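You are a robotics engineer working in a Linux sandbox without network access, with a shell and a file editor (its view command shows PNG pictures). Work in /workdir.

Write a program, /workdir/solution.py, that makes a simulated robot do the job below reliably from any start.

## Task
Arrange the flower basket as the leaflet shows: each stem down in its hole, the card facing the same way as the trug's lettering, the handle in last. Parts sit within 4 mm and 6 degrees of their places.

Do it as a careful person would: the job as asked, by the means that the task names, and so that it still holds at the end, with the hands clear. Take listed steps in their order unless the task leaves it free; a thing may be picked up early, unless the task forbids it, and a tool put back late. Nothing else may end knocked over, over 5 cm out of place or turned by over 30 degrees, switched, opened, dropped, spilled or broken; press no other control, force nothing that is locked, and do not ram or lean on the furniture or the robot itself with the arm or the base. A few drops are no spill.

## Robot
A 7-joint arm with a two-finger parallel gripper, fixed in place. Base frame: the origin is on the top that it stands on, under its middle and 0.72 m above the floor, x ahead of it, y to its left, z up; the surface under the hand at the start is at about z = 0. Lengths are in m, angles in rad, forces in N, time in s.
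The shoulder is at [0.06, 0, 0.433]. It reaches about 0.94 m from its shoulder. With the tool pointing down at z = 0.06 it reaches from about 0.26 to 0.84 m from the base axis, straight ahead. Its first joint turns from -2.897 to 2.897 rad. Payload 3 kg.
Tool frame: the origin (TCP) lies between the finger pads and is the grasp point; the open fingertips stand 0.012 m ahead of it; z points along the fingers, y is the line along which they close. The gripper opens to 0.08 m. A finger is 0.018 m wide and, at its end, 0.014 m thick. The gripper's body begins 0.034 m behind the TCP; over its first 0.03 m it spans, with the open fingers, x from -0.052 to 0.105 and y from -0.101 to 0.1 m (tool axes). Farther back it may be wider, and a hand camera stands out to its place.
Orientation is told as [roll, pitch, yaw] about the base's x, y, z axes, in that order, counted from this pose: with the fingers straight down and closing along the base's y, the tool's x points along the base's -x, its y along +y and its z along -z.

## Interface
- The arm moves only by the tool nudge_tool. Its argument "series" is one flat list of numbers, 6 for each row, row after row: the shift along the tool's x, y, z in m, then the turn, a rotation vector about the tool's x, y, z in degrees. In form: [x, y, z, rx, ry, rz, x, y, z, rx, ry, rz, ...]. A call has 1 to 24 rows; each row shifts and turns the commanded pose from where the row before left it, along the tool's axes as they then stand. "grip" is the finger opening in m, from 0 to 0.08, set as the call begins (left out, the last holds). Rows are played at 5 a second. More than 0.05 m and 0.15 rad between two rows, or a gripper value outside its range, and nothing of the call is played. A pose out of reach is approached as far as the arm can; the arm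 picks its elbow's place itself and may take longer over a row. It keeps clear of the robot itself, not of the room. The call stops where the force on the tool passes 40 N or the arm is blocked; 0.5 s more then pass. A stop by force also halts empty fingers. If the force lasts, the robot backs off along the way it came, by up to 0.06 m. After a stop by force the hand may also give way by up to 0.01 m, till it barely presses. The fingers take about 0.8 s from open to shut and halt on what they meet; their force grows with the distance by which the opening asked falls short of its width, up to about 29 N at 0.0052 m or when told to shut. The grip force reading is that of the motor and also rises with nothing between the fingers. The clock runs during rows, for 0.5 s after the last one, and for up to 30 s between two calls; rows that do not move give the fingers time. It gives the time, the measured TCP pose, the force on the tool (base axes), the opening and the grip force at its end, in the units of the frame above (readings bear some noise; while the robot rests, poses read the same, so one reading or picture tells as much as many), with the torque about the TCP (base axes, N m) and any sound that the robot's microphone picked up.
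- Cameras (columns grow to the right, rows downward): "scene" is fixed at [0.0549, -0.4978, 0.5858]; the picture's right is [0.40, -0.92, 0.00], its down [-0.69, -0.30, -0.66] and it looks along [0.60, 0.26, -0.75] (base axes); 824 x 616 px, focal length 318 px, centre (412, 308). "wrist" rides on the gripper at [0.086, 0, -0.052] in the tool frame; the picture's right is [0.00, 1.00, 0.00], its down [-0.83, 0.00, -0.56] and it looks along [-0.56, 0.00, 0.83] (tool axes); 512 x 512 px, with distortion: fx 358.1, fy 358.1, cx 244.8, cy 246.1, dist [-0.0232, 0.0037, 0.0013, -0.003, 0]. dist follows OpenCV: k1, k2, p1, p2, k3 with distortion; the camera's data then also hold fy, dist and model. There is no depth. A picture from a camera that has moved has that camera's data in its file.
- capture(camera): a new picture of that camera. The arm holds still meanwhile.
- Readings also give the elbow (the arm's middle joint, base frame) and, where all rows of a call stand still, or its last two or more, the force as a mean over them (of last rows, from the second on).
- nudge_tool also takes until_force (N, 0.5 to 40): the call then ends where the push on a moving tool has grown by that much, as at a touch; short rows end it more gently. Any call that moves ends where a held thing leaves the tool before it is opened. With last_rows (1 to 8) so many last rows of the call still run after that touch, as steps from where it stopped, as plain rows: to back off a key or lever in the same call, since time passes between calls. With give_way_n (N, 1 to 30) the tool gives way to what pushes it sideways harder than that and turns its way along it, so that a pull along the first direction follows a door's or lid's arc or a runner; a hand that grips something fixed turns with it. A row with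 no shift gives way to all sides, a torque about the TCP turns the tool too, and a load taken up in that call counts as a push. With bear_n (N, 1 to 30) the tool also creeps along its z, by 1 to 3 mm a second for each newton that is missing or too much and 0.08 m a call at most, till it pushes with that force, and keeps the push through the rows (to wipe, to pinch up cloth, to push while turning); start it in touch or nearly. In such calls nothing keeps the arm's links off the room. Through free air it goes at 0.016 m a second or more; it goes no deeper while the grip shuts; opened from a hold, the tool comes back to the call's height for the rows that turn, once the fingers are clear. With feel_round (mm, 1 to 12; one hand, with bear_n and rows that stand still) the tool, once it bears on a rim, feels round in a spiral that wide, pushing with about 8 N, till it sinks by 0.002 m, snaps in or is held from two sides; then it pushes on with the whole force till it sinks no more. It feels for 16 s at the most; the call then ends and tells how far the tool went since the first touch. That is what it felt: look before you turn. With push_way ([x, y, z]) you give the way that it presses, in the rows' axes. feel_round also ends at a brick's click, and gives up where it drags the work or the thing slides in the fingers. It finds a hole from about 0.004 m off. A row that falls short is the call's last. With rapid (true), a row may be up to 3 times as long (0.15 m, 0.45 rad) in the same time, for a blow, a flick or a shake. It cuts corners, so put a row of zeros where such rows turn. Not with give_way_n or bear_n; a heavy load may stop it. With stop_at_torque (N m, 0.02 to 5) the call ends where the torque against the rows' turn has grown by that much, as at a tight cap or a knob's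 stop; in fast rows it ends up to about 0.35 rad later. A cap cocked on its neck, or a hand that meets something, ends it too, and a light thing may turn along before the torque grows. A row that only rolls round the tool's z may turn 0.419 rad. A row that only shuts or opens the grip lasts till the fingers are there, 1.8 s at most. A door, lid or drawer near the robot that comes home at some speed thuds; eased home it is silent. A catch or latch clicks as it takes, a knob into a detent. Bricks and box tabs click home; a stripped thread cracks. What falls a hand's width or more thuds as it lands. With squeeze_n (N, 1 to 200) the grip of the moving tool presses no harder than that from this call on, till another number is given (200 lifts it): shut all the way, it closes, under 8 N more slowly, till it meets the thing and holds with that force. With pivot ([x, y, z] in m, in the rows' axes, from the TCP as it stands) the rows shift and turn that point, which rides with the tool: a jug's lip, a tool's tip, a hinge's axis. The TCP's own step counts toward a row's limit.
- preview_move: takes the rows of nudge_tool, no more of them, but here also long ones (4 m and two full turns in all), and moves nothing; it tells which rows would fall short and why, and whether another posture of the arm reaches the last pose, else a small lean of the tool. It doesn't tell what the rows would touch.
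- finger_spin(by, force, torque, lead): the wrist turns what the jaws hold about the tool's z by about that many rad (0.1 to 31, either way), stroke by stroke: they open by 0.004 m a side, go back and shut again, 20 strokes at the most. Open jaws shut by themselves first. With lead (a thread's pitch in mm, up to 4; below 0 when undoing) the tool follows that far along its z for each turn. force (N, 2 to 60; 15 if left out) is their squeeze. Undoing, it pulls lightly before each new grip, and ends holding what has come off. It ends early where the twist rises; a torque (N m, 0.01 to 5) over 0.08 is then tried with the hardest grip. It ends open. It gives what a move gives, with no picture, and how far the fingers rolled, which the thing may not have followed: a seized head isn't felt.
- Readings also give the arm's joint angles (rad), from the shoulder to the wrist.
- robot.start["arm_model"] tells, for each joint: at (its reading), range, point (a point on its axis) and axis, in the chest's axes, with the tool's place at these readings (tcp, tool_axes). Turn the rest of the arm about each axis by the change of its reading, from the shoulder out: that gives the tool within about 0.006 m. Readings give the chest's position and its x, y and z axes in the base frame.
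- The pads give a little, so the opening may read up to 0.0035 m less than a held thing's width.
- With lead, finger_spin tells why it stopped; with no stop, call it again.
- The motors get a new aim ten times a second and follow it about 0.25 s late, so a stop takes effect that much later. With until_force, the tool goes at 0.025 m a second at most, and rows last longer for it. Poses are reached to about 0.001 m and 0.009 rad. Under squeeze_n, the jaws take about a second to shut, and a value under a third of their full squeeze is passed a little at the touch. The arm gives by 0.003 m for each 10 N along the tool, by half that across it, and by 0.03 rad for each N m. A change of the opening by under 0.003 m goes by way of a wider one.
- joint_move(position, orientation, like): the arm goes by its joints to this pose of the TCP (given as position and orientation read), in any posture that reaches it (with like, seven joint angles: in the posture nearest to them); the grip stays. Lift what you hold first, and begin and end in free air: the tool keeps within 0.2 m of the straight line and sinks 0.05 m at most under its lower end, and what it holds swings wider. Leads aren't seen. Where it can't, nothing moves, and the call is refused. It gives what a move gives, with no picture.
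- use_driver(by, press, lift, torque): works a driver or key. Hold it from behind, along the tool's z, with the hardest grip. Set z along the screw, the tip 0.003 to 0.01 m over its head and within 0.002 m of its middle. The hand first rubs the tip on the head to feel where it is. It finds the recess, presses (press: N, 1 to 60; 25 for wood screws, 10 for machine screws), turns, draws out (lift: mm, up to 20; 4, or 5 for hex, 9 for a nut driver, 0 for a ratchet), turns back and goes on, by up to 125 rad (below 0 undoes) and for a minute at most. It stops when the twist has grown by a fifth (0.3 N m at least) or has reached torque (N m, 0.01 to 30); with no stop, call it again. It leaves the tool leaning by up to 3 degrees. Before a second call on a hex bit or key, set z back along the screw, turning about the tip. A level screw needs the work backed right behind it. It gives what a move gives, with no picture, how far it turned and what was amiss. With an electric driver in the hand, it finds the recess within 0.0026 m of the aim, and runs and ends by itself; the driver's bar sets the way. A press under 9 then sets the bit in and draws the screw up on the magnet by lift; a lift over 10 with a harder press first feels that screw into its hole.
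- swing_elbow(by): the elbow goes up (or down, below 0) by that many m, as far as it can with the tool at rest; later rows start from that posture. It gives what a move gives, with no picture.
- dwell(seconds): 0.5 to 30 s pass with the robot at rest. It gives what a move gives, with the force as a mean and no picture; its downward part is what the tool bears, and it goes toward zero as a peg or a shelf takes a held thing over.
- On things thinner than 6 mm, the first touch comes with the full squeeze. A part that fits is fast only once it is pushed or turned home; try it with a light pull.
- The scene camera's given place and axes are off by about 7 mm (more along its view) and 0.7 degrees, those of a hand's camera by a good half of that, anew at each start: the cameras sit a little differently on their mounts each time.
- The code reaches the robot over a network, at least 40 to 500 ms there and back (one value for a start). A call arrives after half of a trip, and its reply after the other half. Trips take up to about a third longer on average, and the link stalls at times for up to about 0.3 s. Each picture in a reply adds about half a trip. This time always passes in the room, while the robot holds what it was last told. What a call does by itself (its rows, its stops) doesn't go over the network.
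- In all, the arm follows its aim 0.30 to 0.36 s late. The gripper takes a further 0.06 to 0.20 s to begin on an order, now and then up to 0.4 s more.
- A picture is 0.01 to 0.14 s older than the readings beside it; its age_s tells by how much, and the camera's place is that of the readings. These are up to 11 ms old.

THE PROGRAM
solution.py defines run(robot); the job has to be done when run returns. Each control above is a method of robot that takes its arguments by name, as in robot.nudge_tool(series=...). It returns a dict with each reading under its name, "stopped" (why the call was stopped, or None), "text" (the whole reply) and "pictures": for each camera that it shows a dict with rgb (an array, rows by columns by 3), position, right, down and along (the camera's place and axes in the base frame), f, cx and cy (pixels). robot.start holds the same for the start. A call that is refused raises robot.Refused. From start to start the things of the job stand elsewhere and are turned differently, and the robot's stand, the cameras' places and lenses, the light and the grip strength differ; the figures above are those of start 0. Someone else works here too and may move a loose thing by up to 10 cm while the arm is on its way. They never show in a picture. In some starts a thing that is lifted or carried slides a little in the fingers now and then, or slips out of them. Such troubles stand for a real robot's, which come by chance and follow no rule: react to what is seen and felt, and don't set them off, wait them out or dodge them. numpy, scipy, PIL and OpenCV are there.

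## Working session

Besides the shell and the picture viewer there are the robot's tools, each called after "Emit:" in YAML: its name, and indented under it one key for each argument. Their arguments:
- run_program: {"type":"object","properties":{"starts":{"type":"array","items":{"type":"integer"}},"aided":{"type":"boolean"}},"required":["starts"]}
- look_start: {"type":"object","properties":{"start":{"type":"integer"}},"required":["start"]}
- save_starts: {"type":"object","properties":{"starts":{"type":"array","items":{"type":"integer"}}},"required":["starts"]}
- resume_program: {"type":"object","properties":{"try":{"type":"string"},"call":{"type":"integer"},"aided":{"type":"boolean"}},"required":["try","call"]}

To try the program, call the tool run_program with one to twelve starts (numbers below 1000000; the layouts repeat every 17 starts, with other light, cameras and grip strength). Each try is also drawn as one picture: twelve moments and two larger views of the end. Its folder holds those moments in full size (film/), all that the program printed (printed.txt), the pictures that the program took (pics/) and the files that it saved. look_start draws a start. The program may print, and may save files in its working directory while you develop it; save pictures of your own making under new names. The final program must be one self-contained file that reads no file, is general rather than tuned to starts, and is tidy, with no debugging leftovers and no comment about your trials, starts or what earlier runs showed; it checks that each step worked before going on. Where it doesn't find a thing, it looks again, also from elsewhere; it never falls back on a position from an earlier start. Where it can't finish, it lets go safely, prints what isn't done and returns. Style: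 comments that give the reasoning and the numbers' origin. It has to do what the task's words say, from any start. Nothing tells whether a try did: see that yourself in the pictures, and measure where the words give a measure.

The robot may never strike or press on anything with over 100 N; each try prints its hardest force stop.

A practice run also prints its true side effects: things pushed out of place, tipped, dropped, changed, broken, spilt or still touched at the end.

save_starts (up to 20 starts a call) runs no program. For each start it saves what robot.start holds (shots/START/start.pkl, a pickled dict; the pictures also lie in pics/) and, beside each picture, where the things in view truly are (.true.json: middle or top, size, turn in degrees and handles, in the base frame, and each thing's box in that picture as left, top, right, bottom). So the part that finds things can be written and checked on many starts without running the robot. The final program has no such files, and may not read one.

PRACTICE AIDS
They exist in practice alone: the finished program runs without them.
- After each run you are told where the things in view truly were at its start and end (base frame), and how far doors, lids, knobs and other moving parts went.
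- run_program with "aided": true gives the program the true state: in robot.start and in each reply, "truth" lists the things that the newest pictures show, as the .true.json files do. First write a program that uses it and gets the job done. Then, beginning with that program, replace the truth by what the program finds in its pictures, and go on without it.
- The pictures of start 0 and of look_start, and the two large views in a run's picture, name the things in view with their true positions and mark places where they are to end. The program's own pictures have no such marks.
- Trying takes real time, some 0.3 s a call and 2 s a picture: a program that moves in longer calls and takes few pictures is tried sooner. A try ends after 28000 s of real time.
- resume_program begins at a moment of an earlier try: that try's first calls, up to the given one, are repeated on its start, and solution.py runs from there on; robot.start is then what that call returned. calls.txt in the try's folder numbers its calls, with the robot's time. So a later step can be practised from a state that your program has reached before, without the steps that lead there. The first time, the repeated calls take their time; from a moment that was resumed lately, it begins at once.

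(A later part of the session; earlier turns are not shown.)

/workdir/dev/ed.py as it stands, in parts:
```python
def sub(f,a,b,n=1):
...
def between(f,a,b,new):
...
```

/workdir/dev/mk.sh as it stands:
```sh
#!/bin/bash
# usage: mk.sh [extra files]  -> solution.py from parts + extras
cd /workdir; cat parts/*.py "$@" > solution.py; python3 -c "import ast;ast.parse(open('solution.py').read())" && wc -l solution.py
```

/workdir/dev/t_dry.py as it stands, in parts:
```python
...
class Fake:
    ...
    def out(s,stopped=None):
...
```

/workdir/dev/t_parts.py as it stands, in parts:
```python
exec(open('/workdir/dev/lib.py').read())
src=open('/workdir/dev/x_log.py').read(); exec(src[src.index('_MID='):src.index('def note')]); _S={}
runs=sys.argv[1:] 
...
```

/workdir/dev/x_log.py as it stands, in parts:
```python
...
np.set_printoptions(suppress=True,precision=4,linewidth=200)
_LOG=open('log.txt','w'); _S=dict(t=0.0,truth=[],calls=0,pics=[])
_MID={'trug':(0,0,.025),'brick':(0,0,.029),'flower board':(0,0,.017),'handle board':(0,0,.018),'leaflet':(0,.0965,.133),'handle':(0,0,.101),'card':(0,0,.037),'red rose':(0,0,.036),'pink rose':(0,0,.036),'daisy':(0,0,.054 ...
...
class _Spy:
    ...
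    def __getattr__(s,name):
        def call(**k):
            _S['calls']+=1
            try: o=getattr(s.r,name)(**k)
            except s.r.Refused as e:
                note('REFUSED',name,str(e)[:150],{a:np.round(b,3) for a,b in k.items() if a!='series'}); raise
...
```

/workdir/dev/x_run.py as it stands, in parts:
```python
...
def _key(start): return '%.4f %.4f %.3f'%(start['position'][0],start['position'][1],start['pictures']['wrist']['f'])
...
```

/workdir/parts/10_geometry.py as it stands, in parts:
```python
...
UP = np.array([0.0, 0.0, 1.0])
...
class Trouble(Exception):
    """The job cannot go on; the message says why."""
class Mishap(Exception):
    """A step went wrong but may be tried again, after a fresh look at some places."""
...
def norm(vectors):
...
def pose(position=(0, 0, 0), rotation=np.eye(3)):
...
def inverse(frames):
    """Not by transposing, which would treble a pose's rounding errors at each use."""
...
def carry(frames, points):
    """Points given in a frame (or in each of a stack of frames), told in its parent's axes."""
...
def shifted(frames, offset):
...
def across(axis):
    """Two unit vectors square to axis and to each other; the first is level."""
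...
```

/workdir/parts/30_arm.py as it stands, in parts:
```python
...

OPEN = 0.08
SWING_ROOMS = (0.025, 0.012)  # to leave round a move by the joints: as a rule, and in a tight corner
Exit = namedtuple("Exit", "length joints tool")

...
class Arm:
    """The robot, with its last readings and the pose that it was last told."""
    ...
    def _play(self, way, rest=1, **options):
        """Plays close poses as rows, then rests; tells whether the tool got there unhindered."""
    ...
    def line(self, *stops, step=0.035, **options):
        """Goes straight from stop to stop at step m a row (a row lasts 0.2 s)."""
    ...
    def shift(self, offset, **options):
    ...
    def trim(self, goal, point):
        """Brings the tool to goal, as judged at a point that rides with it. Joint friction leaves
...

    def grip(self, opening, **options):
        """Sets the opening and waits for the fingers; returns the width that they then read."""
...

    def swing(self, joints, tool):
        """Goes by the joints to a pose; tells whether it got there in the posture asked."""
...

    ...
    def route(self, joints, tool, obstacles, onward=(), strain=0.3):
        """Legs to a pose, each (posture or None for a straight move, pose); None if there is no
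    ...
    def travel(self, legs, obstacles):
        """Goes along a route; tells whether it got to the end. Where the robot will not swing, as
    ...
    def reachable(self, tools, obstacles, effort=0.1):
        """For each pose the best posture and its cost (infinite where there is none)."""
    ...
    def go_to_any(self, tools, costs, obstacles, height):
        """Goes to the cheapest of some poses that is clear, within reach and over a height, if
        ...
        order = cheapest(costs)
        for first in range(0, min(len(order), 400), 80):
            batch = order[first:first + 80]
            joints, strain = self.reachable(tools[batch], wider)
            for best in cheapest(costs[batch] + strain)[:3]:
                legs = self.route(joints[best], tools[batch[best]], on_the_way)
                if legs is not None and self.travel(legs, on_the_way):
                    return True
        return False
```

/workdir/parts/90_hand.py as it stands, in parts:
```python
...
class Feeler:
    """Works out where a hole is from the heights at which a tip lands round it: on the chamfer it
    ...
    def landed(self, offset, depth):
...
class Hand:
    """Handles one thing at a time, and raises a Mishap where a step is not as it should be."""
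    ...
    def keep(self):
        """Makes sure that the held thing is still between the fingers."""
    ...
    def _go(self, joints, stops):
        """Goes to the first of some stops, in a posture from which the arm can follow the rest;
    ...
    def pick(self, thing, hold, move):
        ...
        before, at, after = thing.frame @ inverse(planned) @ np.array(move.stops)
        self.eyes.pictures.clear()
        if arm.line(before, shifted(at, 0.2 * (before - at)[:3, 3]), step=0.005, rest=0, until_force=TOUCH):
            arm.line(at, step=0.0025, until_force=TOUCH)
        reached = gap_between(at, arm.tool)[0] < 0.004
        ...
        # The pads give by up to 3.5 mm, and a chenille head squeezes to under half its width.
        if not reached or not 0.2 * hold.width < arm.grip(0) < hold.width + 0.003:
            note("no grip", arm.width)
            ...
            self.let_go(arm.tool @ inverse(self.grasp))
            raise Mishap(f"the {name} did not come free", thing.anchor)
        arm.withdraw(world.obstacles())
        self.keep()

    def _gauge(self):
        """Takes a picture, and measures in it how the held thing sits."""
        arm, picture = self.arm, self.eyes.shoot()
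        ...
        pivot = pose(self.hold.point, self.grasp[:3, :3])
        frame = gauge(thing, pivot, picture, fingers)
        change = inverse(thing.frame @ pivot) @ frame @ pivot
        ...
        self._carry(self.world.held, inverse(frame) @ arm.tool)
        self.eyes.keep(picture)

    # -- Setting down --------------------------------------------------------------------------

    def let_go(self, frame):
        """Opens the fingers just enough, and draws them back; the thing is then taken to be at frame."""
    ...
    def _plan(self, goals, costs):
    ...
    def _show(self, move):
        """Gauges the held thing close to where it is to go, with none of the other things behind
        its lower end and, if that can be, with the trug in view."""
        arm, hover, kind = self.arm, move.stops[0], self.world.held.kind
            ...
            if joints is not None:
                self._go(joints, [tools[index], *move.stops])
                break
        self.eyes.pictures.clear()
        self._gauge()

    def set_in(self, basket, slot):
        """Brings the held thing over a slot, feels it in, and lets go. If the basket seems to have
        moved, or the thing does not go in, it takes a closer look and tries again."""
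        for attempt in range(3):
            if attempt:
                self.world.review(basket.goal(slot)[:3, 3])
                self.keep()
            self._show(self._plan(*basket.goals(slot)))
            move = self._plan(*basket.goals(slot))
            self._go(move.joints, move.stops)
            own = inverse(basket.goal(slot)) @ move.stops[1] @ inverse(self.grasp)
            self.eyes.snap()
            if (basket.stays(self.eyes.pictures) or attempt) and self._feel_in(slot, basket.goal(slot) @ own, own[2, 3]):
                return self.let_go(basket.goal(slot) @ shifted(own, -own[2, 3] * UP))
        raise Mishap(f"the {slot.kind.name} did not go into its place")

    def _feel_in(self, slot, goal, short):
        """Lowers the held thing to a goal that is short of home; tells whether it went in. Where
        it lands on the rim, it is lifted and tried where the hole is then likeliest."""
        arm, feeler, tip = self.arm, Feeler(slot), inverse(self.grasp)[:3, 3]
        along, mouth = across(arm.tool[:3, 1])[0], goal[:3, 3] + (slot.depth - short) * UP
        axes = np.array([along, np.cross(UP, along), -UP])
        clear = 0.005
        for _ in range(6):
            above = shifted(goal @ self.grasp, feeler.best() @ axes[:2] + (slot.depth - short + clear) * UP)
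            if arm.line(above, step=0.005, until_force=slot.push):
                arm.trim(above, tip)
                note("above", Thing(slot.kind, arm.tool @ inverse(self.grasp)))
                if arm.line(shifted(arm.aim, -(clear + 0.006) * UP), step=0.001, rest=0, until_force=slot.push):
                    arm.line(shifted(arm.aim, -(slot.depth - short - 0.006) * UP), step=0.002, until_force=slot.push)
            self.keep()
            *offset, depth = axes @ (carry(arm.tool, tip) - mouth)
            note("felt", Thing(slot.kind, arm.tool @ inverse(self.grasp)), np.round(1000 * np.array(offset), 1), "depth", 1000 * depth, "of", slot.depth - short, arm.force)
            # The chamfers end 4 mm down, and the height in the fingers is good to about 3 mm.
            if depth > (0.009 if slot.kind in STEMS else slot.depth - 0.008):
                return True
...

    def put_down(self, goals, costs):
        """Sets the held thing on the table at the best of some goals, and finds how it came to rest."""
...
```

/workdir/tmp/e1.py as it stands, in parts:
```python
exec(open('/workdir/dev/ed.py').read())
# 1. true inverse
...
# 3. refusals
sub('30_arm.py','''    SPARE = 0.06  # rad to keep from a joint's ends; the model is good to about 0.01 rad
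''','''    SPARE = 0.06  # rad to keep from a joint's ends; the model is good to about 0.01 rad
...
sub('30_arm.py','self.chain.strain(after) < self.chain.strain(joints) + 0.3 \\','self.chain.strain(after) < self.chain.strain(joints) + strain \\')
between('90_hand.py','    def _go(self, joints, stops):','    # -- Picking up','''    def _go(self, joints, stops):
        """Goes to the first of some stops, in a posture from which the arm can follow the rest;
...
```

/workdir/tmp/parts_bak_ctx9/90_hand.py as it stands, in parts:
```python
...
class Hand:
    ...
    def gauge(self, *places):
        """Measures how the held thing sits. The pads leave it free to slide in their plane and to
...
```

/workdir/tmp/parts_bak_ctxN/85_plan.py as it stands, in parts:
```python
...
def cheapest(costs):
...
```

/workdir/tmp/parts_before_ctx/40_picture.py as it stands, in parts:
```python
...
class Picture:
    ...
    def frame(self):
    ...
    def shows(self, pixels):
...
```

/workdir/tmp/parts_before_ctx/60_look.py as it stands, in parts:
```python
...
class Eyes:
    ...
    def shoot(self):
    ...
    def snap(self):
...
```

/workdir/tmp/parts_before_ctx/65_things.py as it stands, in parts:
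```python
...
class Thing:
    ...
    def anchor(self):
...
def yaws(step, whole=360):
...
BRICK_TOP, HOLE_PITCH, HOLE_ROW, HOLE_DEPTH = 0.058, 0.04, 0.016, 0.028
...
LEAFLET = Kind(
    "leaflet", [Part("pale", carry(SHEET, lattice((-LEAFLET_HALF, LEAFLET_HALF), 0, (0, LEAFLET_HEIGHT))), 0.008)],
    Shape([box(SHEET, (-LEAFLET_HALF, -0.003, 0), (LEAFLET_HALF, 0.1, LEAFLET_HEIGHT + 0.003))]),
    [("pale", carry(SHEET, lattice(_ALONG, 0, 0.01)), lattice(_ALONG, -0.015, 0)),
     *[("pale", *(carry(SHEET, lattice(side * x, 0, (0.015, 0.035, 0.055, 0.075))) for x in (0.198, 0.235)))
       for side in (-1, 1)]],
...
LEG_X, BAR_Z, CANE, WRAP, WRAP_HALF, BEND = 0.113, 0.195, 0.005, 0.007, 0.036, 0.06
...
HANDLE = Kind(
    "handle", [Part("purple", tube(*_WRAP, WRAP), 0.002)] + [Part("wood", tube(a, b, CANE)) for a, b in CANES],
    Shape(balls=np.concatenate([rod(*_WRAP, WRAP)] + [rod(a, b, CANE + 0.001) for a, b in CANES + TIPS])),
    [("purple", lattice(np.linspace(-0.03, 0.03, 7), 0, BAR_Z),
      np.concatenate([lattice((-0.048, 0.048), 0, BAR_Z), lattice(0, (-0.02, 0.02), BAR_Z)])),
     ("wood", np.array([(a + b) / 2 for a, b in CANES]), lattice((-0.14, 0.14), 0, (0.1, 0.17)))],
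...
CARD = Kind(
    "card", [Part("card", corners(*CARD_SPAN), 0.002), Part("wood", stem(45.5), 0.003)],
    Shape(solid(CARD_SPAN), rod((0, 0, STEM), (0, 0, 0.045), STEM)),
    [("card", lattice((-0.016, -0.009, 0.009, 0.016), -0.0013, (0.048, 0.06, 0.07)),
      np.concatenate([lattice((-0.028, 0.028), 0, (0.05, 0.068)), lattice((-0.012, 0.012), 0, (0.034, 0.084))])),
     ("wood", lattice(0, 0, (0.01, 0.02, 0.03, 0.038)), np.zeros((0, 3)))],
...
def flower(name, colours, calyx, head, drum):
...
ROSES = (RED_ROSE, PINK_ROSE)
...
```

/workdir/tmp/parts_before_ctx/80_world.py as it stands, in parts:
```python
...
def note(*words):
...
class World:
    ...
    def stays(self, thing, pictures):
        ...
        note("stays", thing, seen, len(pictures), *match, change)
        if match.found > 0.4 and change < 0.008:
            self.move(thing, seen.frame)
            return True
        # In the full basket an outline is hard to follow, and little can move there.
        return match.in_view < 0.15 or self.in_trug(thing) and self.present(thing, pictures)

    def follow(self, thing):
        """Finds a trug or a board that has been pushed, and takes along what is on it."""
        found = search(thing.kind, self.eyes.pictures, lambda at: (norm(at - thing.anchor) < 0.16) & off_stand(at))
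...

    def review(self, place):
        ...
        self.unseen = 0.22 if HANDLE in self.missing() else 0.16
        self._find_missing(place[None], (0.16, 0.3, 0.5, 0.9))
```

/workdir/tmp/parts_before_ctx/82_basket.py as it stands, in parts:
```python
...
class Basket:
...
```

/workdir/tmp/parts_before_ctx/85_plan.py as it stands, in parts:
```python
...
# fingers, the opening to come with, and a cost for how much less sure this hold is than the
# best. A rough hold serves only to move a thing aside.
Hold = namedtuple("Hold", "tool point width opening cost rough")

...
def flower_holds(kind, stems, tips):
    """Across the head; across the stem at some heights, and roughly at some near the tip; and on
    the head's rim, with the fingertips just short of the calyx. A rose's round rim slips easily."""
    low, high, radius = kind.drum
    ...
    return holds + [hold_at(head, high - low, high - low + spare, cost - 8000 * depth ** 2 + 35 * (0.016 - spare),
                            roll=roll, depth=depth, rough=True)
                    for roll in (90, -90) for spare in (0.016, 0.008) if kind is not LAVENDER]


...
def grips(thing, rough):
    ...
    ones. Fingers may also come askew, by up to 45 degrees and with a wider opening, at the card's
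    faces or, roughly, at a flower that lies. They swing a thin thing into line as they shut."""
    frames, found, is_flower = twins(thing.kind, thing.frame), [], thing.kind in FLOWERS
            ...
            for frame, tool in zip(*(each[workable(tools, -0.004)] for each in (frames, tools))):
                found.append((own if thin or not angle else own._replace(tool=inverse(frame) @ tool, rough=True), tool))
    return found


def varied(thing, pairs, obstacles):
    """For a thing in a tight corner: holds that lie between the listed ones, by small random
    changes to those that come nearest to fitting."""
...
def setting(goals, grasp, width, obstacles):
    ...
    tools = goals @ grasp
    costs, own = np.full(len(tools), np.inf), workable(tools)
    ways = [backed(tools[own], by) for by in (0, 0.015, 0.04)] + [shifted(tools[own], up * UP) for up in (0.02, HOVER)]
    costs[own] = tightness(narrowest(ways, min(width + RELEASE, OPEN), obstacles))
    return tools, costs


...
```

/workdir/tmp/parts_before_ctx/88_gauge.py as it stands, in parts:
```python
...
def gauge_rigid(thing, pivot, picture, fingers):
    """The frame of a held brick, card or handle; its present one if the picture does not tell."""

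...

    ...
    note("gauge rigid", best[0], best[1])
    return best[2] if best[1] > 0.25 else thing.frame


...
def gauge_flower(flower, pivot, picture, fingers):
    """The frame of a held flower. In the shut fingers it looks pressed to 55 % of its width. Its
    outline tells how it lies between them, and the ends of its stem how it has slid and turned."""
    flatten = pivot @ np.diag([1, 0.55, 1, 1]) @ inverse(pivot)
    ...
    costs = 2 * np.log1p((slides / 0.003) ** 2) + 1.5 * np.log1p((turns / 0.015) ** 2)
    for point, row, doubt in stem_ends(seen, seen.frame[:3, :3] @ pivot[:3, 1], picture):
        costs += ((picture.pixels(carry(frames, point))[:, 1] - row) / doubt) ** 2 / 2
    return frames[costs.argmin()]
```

View /workdir/tmp/a.png

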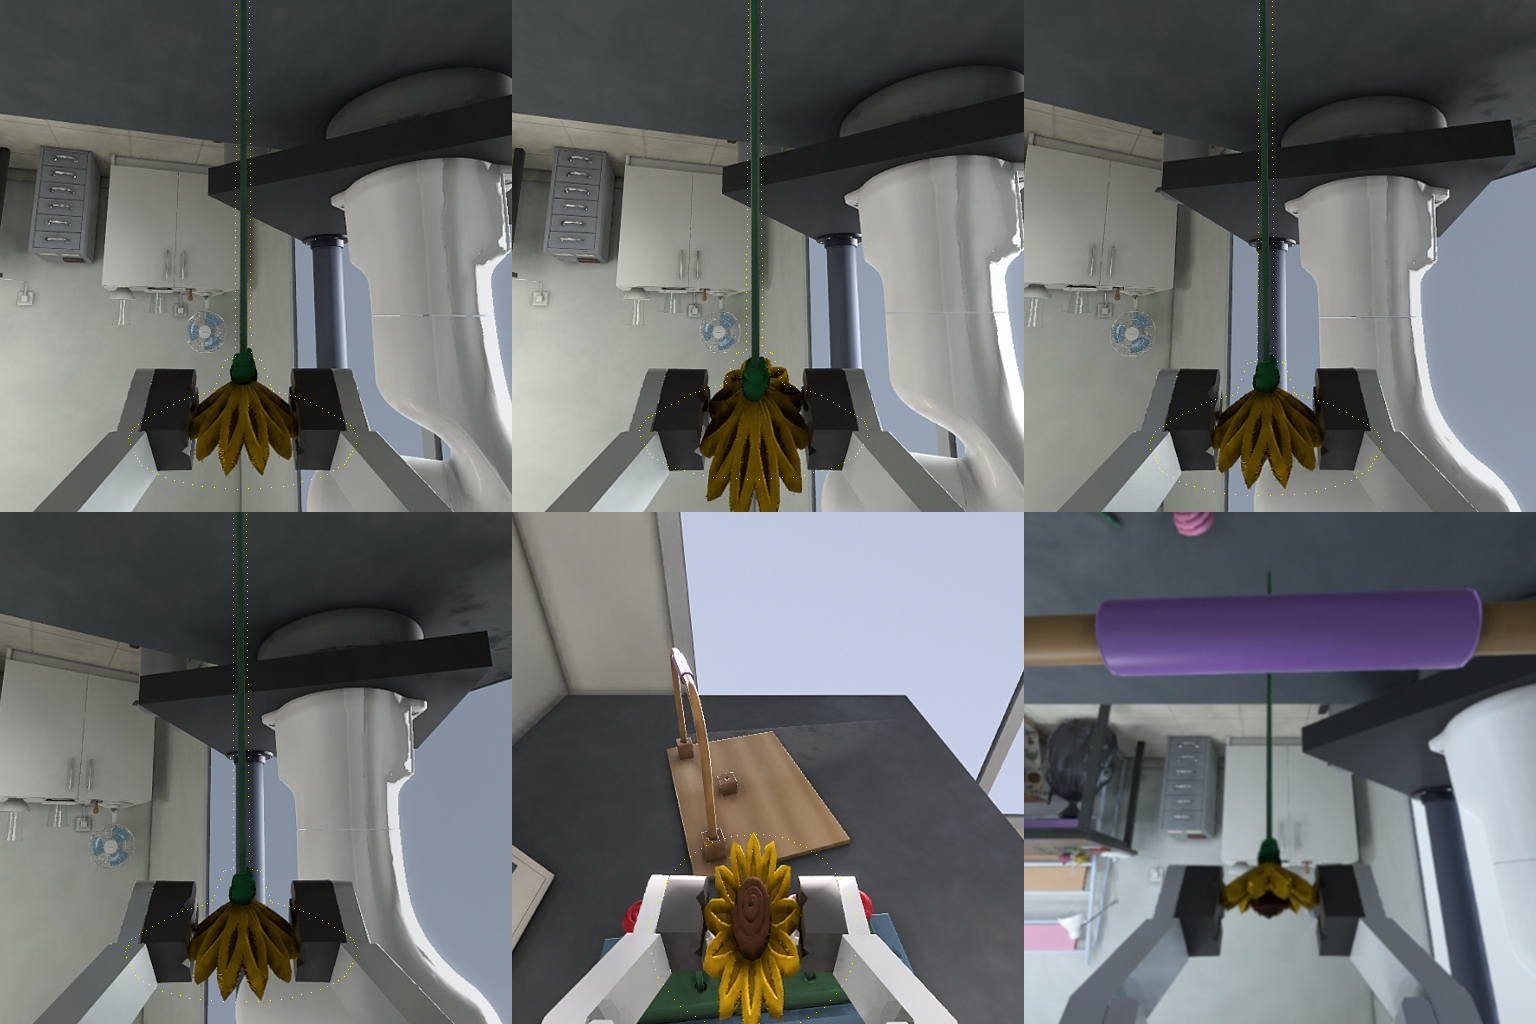

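```bash
cd /workdir; cat > tmp/e2.py <<'E'
exec(open('/workdir/dev/ed.py').read())
# squeeze
sub('30_arm.py','''OPEN = 0.08
''','''OPEN = 0.08
FULL, GENTLE = 200, 4  # squeezes: all that the motor gives (29 N), and some 100 times a flower's weight
''')
between('30_arm.py','    def grip(self, opening','    def swing(','''    def grip(self, opening, squeeze=FULL):
        """Sets the opening and waits for the fingers; returns the width that they then read."""
        self.opening = float(np.clip(opening, 0, OPEN))
        for _ in range(1 if squeeze == FULL else 5):  # they shut slowly for a gentle squeeze
            before = self.width
            self._play(self.aim[None], rest=0, grip=self.opening, squeeze_n=squeeze)
            if abs(self.width - before) < 0.001:
                break
        return self.width

''')
sub('85_plan.py','''# best. A rough hold serves only to move a thing aside.
Hold = namedtuple("Hold", "tool point width opening cost rough")''','''# best. A rough hold serves only to move a thing aside. Last, the squeeze to take it with.
Hold = namedtuple("Hold", "tool point width opening cost rough squeeze", defaults=(FULL,))''')
sub('85_plan.py','''                            roll=roll, depth=depth, rough=True)
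''','''                            roll=roll, depth=depth, rough=True)._replace(squeeze=GENTLE)
''')
sub('85_plan.py','''    the head's rim, with the fingertips just short of the calyx. A rose's round rim slips easily."""''','''    the head's rim, with the fingertips just short of the calyx, gently or it pops out."""''')
sub('85_plan.py','''                found.append((own if thin or not angle else own._replace(tool=inverse(frame) @ tool, rough=True), tool))
    return found
''','''                found.append((own if thin or not angle else own._replace(tool=inverse(frame) @ tool, rough=True), tool))
        if thing.kind is CARD and thing.upright and not thin:
            tools = turned(thing.frame[:3, 3] + HOLE_DEPTH / 2 * UP, thing.frame[:3, 1], (-0.07, 0.07)) @ thing.frame @ hold.tool
            found += [(hold._replace(cost=hold.cost + 1, squeeze=GENTLE), tool) for tool in tools[workable(tools)]]
    return found
''')
sub('85_plan.py','''    faces or, roughly, at a flower that lies. They swing a thin thing into line as they shut."""''','''    faces or, roughly, at a flower that lies. They swing a thin thing into line as they shut. By
    its edges they may tip the card over the 4 degrees of play in its hole, for 2 cm more reach."""''')
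sub('90_hand.py','0.2 * hold.width < arm.grip(0) < hold.width + 0.003:','0.2 * hold.width < arm.grip(0, hold.squeeze) < hold.width + 0.003:')
sub('90_hand.py','''            raise Mishap(f"the {name} did not come free", thing.anchor)
''','''            raise Mishap(f"the {name} did not come free", thing.anchor)
        if hold.squeeze < FULL and not hold.rough:
            arm.grip(0)
''')
# no shorts for stem holds; hover by kind
sub('85_plan.py','''    costs, own = np.full(len(tools), np.inf), workable(tools)
''','''    costs, own = np.full(len(tools), np.inf), workable(tools)
    if width < 0.005:  # a head that drops on fingers that held its stem is dragged along by them
        own &= (goals[:, 2, 2] < 0.7) | (goals[:, 2, 3] < goals[:, 2, 3].min(initial=1) + 0.001)
''')
# stays
between('80_world.py','        if match.found > 0.4 and change < 0.008:','    def follow(','''        if match.found > 0.4 and change < 0.008:
            self.move(thing, seen.frame)
        # Where a thing has gone, under 12 % of its outline finds an edge by chance. In the full
        # basket an outline is hard to follow, and little can move there.
        return match.found > 0.17 and change < 0.008 or match.in_view < 0.15 \\
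            or self.in_trug(thing) and thing.kind is CARD and self.present(thing, pictures)

''')
sub('80_world.py','''            if thing.kind is not LEAFLET and norm((thing.middle - place)[:2]) < 0.25 and len(views) > 1 \\
                    and not self.stays(thing, views):
''','''            if thing.kind is not LEAFLET and norm((thing.middle - place)[:2]) < 0.25 and len(views) > 1 \\
                    and not self.stays(thing, views) \\
                    and not (self.in_trug(thing) and self.stays(thing, self.near_views(thing))):
''')
sub('80_world.py','self._find_missing(place[None], (0.16, 0.3, 0.5, 0.9))','self._find_missing(place[None], (0.16, 0.3, 0.5))')
sub('30_arm.py','''        for first in range(0, min(len(order), 400), 80):
            batch = order[first:first + 80]
            joints, strain = self.reachable(tools[batch], wider)
            for best in cheapest(costs[batch] + strain)[:3]:
                legs = self.route(joints[best], tools[batch[best]], on_the_way)
                if legs is not None and self.travel(legs, on_the_way):
                    return True
        return False
''','''
        def choices():
            for first in range(0, min(len(order), 400), 80):
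                batch = order[first:first + 80]
                joints, strain = self.reachable(tools[batch], wider)
                yield from ((joints[best], tools[batch[best]]) for best in cheapest(costs[batch] + strain)[:2])

        for joints, tool in itertools.islice(choices(), 4):
            legs = self.route(joints, tool, on_the_way)
            if legs is not None and self.travel(legs, on_the_way):
                return True
        return False
''')
# gauge tells whether the tip was seen
sub('88_gauge.py','''    """The frame of a held flower. In the shut fingers it looks pressed to 55 % of its width. Its
    outline tells how it lies between them, and the ends of its stem how it has slid and turned."""''','''    """The frame of a held flower, and whether its tip shows. In the shut fingers it looks pressed to
    55 % of its width. Its outline tells how it lies between them, and the ends of its stem how it
    has slid and turned."""''')
sub('88_gauge.py','''    for point, row, doubt in stem_ends(seen, seen.frame[:3, :3] @ pivot[:3, 1], picture):
''','''    ends = list(stem_ends(seen, seen.frame[:3, :3] @ pivot[:3, 1], picture))
    for point, row, doubt in ends:
''')
sub('88_gauge.py','    return frames[costs.argmin()]\n','    return frames[costs.argmin()], any(point[2] < 0 for point, _, _ in ends)\n')
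sub('88_gauge.py','''    """The frame of a held brick, card or handle; its present one if the picture does not tell."""''','''    """The frame of a held brick, card or handle, and whether the picture tells it."""''')
sub('88_gauge.py','    return best[2] if best[1] > 0.25 else thing.frame\n','    return (best[2], True) if best[1] > 0.25 else (thing.frame, False)\n')
sub('90_hand.py','''        """Takes a picture, and measures in it how the held thing sits."""''','''        """Takes a picture, and measures in it how the held thing sits; tells whether that is sure."""''')
sub('90_hand.py','frame = gauge(thing, pivot, picture, fingers)','frame, sure = gauge(thing, pivot, picture, fingers)')
sub('90_hand.py','''        self.eyes.keep(picture)

''','''        self.eyes.keep(picture)
        return sure

''')
between('90_hand.py','''                self._go(joints, [tools[index], *move.stops])
''','    def put_down(','''                self._go(joints, [tools[index], *move.stops])
                break
        self.eyes.pictures.clear()
        self._gauge()

    def set_in(self, basket, slot):
        """Brings the held thing over a slot, feels it in, and lets go. If the basket seems to have
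        moved, or the thing does not go in, it takes a closer look and tries again."""
        for attempt in range(3):
            if attempt:
                self.world.review(basket.goal(slot)[:3, 3])
                self.keep()
            sure = self._show(self._plan(*basket.goals(slot)))
            move = self._plan(*basket.goals(slot))
            if not self._go(move.joints, move.stops):
                continue
            own = inverse(basket.goal(slot)) @ move.stops[1] @ inverse(self.grasp)
            self.eyes.snap()
            if (basket.stays(self.eyes.pictures) or attempt) and self._feel_in(slot, basket.goal(slot) @ own, own[2, 3], sure):
                return self.let_go(basket.goal(slot) @ shifted(own, -own[2, 3] * UP))
        raise Mishap(f"the {slot.kind.name} did not go into its place")

    def _feel_in(self, slot, goal, short, sure):
        """Lowers the held thing to a goal that is short of home; tells whether it went in. Where
        it lands on the rim, it is lifted and tried where the hole is then likeliest. A tip that
        the camera is not sure of may miss the brick altogether, so it must touch the hole's bottom."""
        arm, feeler, tip = self.arm, Feeler(slot), inverse(self.grasp)[:3, 3]
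        along, mouth = across(arm.tool[:3, 1])[0], goal[:3, 3] + (slot.depth - short) * UP
        axes = np.array([along, np.cross(UP, along), -UP])
        clear, probing = 0.005, not sure and short < 0.001
        for _ in range(6):
            above = shifted(goal @ self.grasp, feeler.best() @ axes[:2] + (slot.depth - short + clear) * UP)
            if arm.line(above, step=0.005, until_force=slot.push):
                arm.trim(above, tip)
                note("above", Thing(slot.kind, arm.tool @ inverse(self.grasp)))
                for way, step, rest in ((clear + 0.006, 0.001, 0), (slot.depth - short - 0.006, 0.002, 1), (0.007, 0.001, 1))[:2 + probing]:
                    if not arm.shift(-way * UP, step=step, rest=rest, until_force=slot.push):
                        break
            self.keep()
            *offset, depth = axes @ (carry(arm.tool, tip) - mouth)
            note("felt", Thing(slot.kind, arm.tool @ inverse(self.grasp)), np.round(1000 * np.array(offset), 1), "depth", 1000 * depth, "of", slot.depth - short, arm.force, probing, bool(arm.stopped))
            # The chamfers end 4 mm down, and the height in the fingers is good to about 3 mm.
            if depth > (0.009 if slot.kind in STEMS else slot.depth - 0.008):
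                if not probing or arm.stopped and depth > slot.depth - 0.005:
                    return True
                break
            if depth < -0.008:
                break  # something else is in the way
            feeler.landed(offset, depth)
            clear = max(0.003, 0.003 - depth)
            arm.shift((clear + depth) * UP, step=0.005, rest=0)
        arm.line(shifted(goal @ self.grasp, (slot.depth - short + 0.02) * UP), step=0.008)
        return False

''')
sub('90_hand.py','''        self.eyes.pictures.clear()
        self._gauge()
''','''        self.eyes.pictures.clear()
        return self._gauge()
''')
sub('90_hand.py','''        its lower end and, if that can be, with the trug in view."""''','''        its lower end and, if that can be, with the trug in view. Tells whether the gauge is sure."""''')
E
python3 tmp/e2.py
cat > tmp/e3.py <<'E'
exec(open('/workdir/dev/ed.py').read())
f='/workdir/dev/x_log.py'
sub(f,"            _S['calls']+=1\n","            _S['calls']+=1\n            if _S['t']>_S['cap'] or _time.process_time()>1500: _S['cap']+=40; raise Trouble('dev cap')\n")
sub(f,"calls=0,pics=[])","calls=0,pics=[],cap=1750)")
E
python3 tmp/e3.py; cat dev/t_dry.py
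```

```text
# kinematic dry run: no pictures, no contacts
exec(open('/workdir/dev/t_map.py').read())
import traceback
exec(open('/workdir/dev/x_run.py').read().split('def _key')[0])
class Fake:
    class Refused(Exception): pass
    def __init__(s,k):
        s.start=start_of(k); s.chain=Chain(s.start); s.q=np.array(s.start['joint angles']); s.w=0.08; s.t=0; s.calls=0; s.pics=0
        a=Arm(s); s.T=a.tool; s.q=s.chain.solve(s.q[None],s.T[None],10)[0][0]; d=s.start['pictures']['wrist']; s.d=d
        s.mount=inverse(s.T)@pose(d['position'],np.column_stack([d['right'],d['down'],d['along']])); s.expect=0.01
    def out(s,stopped=None):
        s.calls+=1
        return {'position':s.T[:3,3],'orientation':Rotation.from_matrix(s.T[:3,:3]@TOOL_DOWN).as_euler('xyz'),'joint angles':s.q,'grip_width':s.w,'wrist_force':[0,0,0],'stopped':stopped}
    def nudge_tool(s,series,grip=None,**k):
        R=np.reshape(series,(-1,6)); assert 1<=len(R)<=24 and norm(R[:,:3]).max()<=0.05 and np.radians(norm(R[:,3:])).max()<=0.15
        if grip is not None: s.w=grip if grip>0 else s.expect
        s.t+=0.8
        for r in R:
            T=s.T@pose(r[:3],spin(np.radians(r[3:]))); q,ok=s.chain.solve(s.q[None],T[None],8); s.t+=max(0.2,norm(r[:3])/0.025*('until_force' in k))
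            if not ok[0]: print('   SHORT',T[:3,3]); return s.out('short')
            s.T,s.q=T,q[0]
        return s.out()
    def joint_move(s,position,orientation,like):
        s.T=pose(position,Rotation.from_euler('xyz',orientation).as_matrix()@TOOL_DOWN); s.t+=1.5+np.abs(s.q-like).max()*1.3; s.q=np.array(like); return s.out()
    def capture(s,camera):
        F=s.T@s.mount; s.pics+=1; s.t+=0.3
        return {'pictures':{'wrist':dict(s.d,position=F[:3,3],right=F[:3,0],down=F[:3,1],along=F[:3,2])}}
V='-v' in sys.argv
def note(*w):
    if V or w[0] in('LAY ANEW','PLAN','MISHAP'): print('  [%.0f|%.0f]'%(R.t,time.process_time()-T0),*[('<%s %s>'%(x.kind.name,x.anchor.round(3)) if isinstance(x,Thing) else '%.3g'%x if isinstance(x,float) else x) for x in w],flush=True)
World.stays=lambda s,t,p:True
World.confirm=lambda s,t:bool(s.near_views(t))
Hand._gauge=lambda s,*p:s.eyes.snap()
_pick=Hand.pick
def pick(s,thing,hold,move): R.expect=hold.width*0.8; return _pick(s,thing,hold,move)
Hand.pick=pick
if __name__=='__main__' and 't_dry' in sys.argv[0]:
  for k in [a for a in sys.argv[1:] if a[0]!='-']:
    w=pw(RUNS[int(k)]); R=Fake(int(k)); T0=time.process_time(); job=Job(R); job.world.things=w.things; job.world.walls=w.walls; job.world.unseen=0.08
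    print('LAYOUT',k)
    try: job.build()
    except Exception: traceback.print_exc()
    print('END',k,'undone',len(job.basket.undone()),'t %.0f cpu %.0f calls %d pics %d'%(R.t,time.process_time()-T0,R.calls,R.pics),flush=True)
```

```bash
cd /workdir; cat > dev/x_exp.py <<'E'

# experiment
_run0=run
def run(robot):
    global STEPS
    C=_pickle.loads(_CACHE).get(_key(robot.start)); k=C['k'] if C else -1; S=STEPS; _S['cap']=430
    Job.save_hemmed_in=lambda s:None
    take=_Spy._take
    def _take(s,o):
        take(s,o)
        if _S.get('job') and _S['job'].world.held and _S['job'].world.held.kind is HANDLE:
            t=[t for t in o.get('truth') or [] if 'cane' in t['name']]; j=_S['job']
            if t: note('    tilt',t[0].get('tilt'),'model',np.degrees(np.arccos((j.arm.tool@inverse(j.hand.grasp))[2,2])),'w',1000*o.get('grip_width',0))
    _Spy._take=_take
    def rolls(*rs,**kw):
        HOLDS[HANDLE]=self_clear(HANDLE,[hold_at((0,0,BAR_Z),2*WRAP,0.04,0.01*abs(lean),lean,s*r,depth=d)._replace(**kw) for r in rs for s in (1,-1) for lean in (0,-15,15,-30,30) for d in (0,0.004,0.008)])
    def drop(job,kind):
        show=Hand._show
        def once(s,move):
            if s.world.held.kind is not kind: return show(s,move)
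            Hand._show=show
            g,c=job.resting_places(SUNFLOWER); spot=carry(g[c.argmin()],(0,0,0.07))
            tools=pose(spot*(1,1,0)+(0,0,0.04),yaws(30))@s.grasp
            job.arm.go_to_any(tools,np.zeros(len(tools)),s.world.obstacles(),0.0)
            s.arm.grip(0.08); s.arm.shift(0.03*UP); s.arm.grip(0.0); s.keep()
        Hand._show=once
    build=Job.build
    def b(job):
        _S['job']=job
        global STEPS
        if k<0: return
        if k in (0,2,3,5):
            {0:lambda:rolls(0),2:lambda:rolls(90),3:lambda:rolls(45),5:lambda:rolls(20,squeeze=6,rough=False)}[k]()
            if k==5:
                g=Arm.grip; Arm.grip=lambda s,o,sq=FULL: g(s,o,6 if o==0 else FULL)
            p=Hand.pick
            def pick(s,*a):
                p(s,*a)
                for _ in range(5): s.eyes.shoot(); s.arm.robot.dwell(seconds=8)
            Hand.pick=pick
            job.advance(S[-1]); return
        if k in (4,7):
            c={4:(0.538,0.081),7:(0.247,0.537)}[k]
            for _ in range(4):
                th=min(job.world.all_of(*ROSES),key=lambda t:norm(t.anchor[:2]-c))
                if norm(th.anchor[:2]-c)>0.04: break
                try: job.lay_anew(th)
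                except Mishap as m:
                    note('MISHAP',m)
                    for p in m.places: job.world.review(p)
                    job.empty_hand()
            return
        if k==10: STEPS=S[:2]
        if k in (11,13): STEPS=S[:2]; drop(job,CARD)
        if k==12: STEPS=(S[0],S[-1]); rolls(0,20,35,50,65,80,90); drop(job,HANDLE)
        build(job)
    Job.build=b
    _run0(robot)
E
export OMP_NUM_THREADS=1; sed -i 's/^Hand._gauge=.*/Hand._gauge=lambda s,*p:bool(s.eyes.snap())/' dev/t_dry.py; timeout 200 python3 -W ignore dev/t_dry.py 10 2>&1 | cut -c1-150 | head -30; dev/mk.sh dev/x_log.py dev/x_cache.py dev/x_run.py dev/x_exp.py
```

```text
LAYOUT 10
  [0|11] PLAN brick in the trug 0.325 <brick [0.778 0.283 0.058]> 0/w54/z54/o80
  [43|15] PLAN card in hole 3 of the front row 1.24 <card [0.777 0.374 0.068]> 16/w40/z66/o58
  [89|19] PLAN pink rose in hole 2 of the front row inf None None
  [89|20] LAY ANEW <pink rose [0.321 0.41  0.015]> 90/w4/z34/o20 0.696
  [130|26] PLAN pink rose in hole 2 of the front row 0.661 <pink rose [0.639 0.096 0.016]> 45/w30/z63/o46
  [169|28] PLAN pink rose in hole 4 of the front row inf None None
  [169|29] LAY ANEW <pink rose [0.411 0.181 0.015]> 90/w4/z34/o20 0.78
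  [209|36] PLAN pink rose in hole 4 of the front row 0.721 <pink rose [0.614 0.047 0.016]> 45/w30/z63/o46
  [245|39] PLAN red rose in hole 1 of the front row inf None None
  [245|41] LAY ANEW <red rose [0.284 0.398 0.023]> -105/w4/z34/o20 0.795
  [285|47] PLAN red rose in hole 1 of the front row 0.651 <red rose [0.689 0.073 0.016]> 45/w30/z63/o46
  [326|50] PLAN red rose in hole 5 of the front row inf None None
  [326|52] LAY ANEW <red rose [0.276 0.348 0.023]> -75/w4/z34/o20 0.965
  [369|60] PLAN red rose in hole 5 of the front row 0.648 <red rose [0.639 0.022 0.016]> 75/w30/z63/o46
  [408|65] PLAN daisy in hole 2 of the back row 1.5 <daisy [0.306 0.204 0.02 ]> 65/w40/z102/o56
  [451|69] PLAN daisy in hole 4 of the back row inf None None
  [451|70] LAY ANEW <daisy [-0.02   0.267  0.021]> rim/w13/z102/o29R 2.19
  [498|80] PLAN daisy in hole 4 of the back row 0.214 <daisy [0.613 0.121 0.021]> 35/w40/z102/o56
  [533|87] PLAN sunflower in hole 3 of the back row 1.32 <sunflower [-0.057  0.392  0.028]> -75/w54/z136/o70
  [582|117] PLAN lavender in hole 1 of the back row 0.119 <lavender [0.195 0.381 0.124]> 0/w14/z118/o30
  [622|135] PLAN lavender in hole 5 of the back row 0.176 <lavender [0.094 0.383 0.124]> 0/w14/z118/o30
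  [681|149] PLAN handle in the trug 0.368 <handle [0.765 0.422 0.203]> 35/w14/z195/o40
END 10 undone 0 t 753 cpu 162 calls 320 pics 75
2887 solution.py
```

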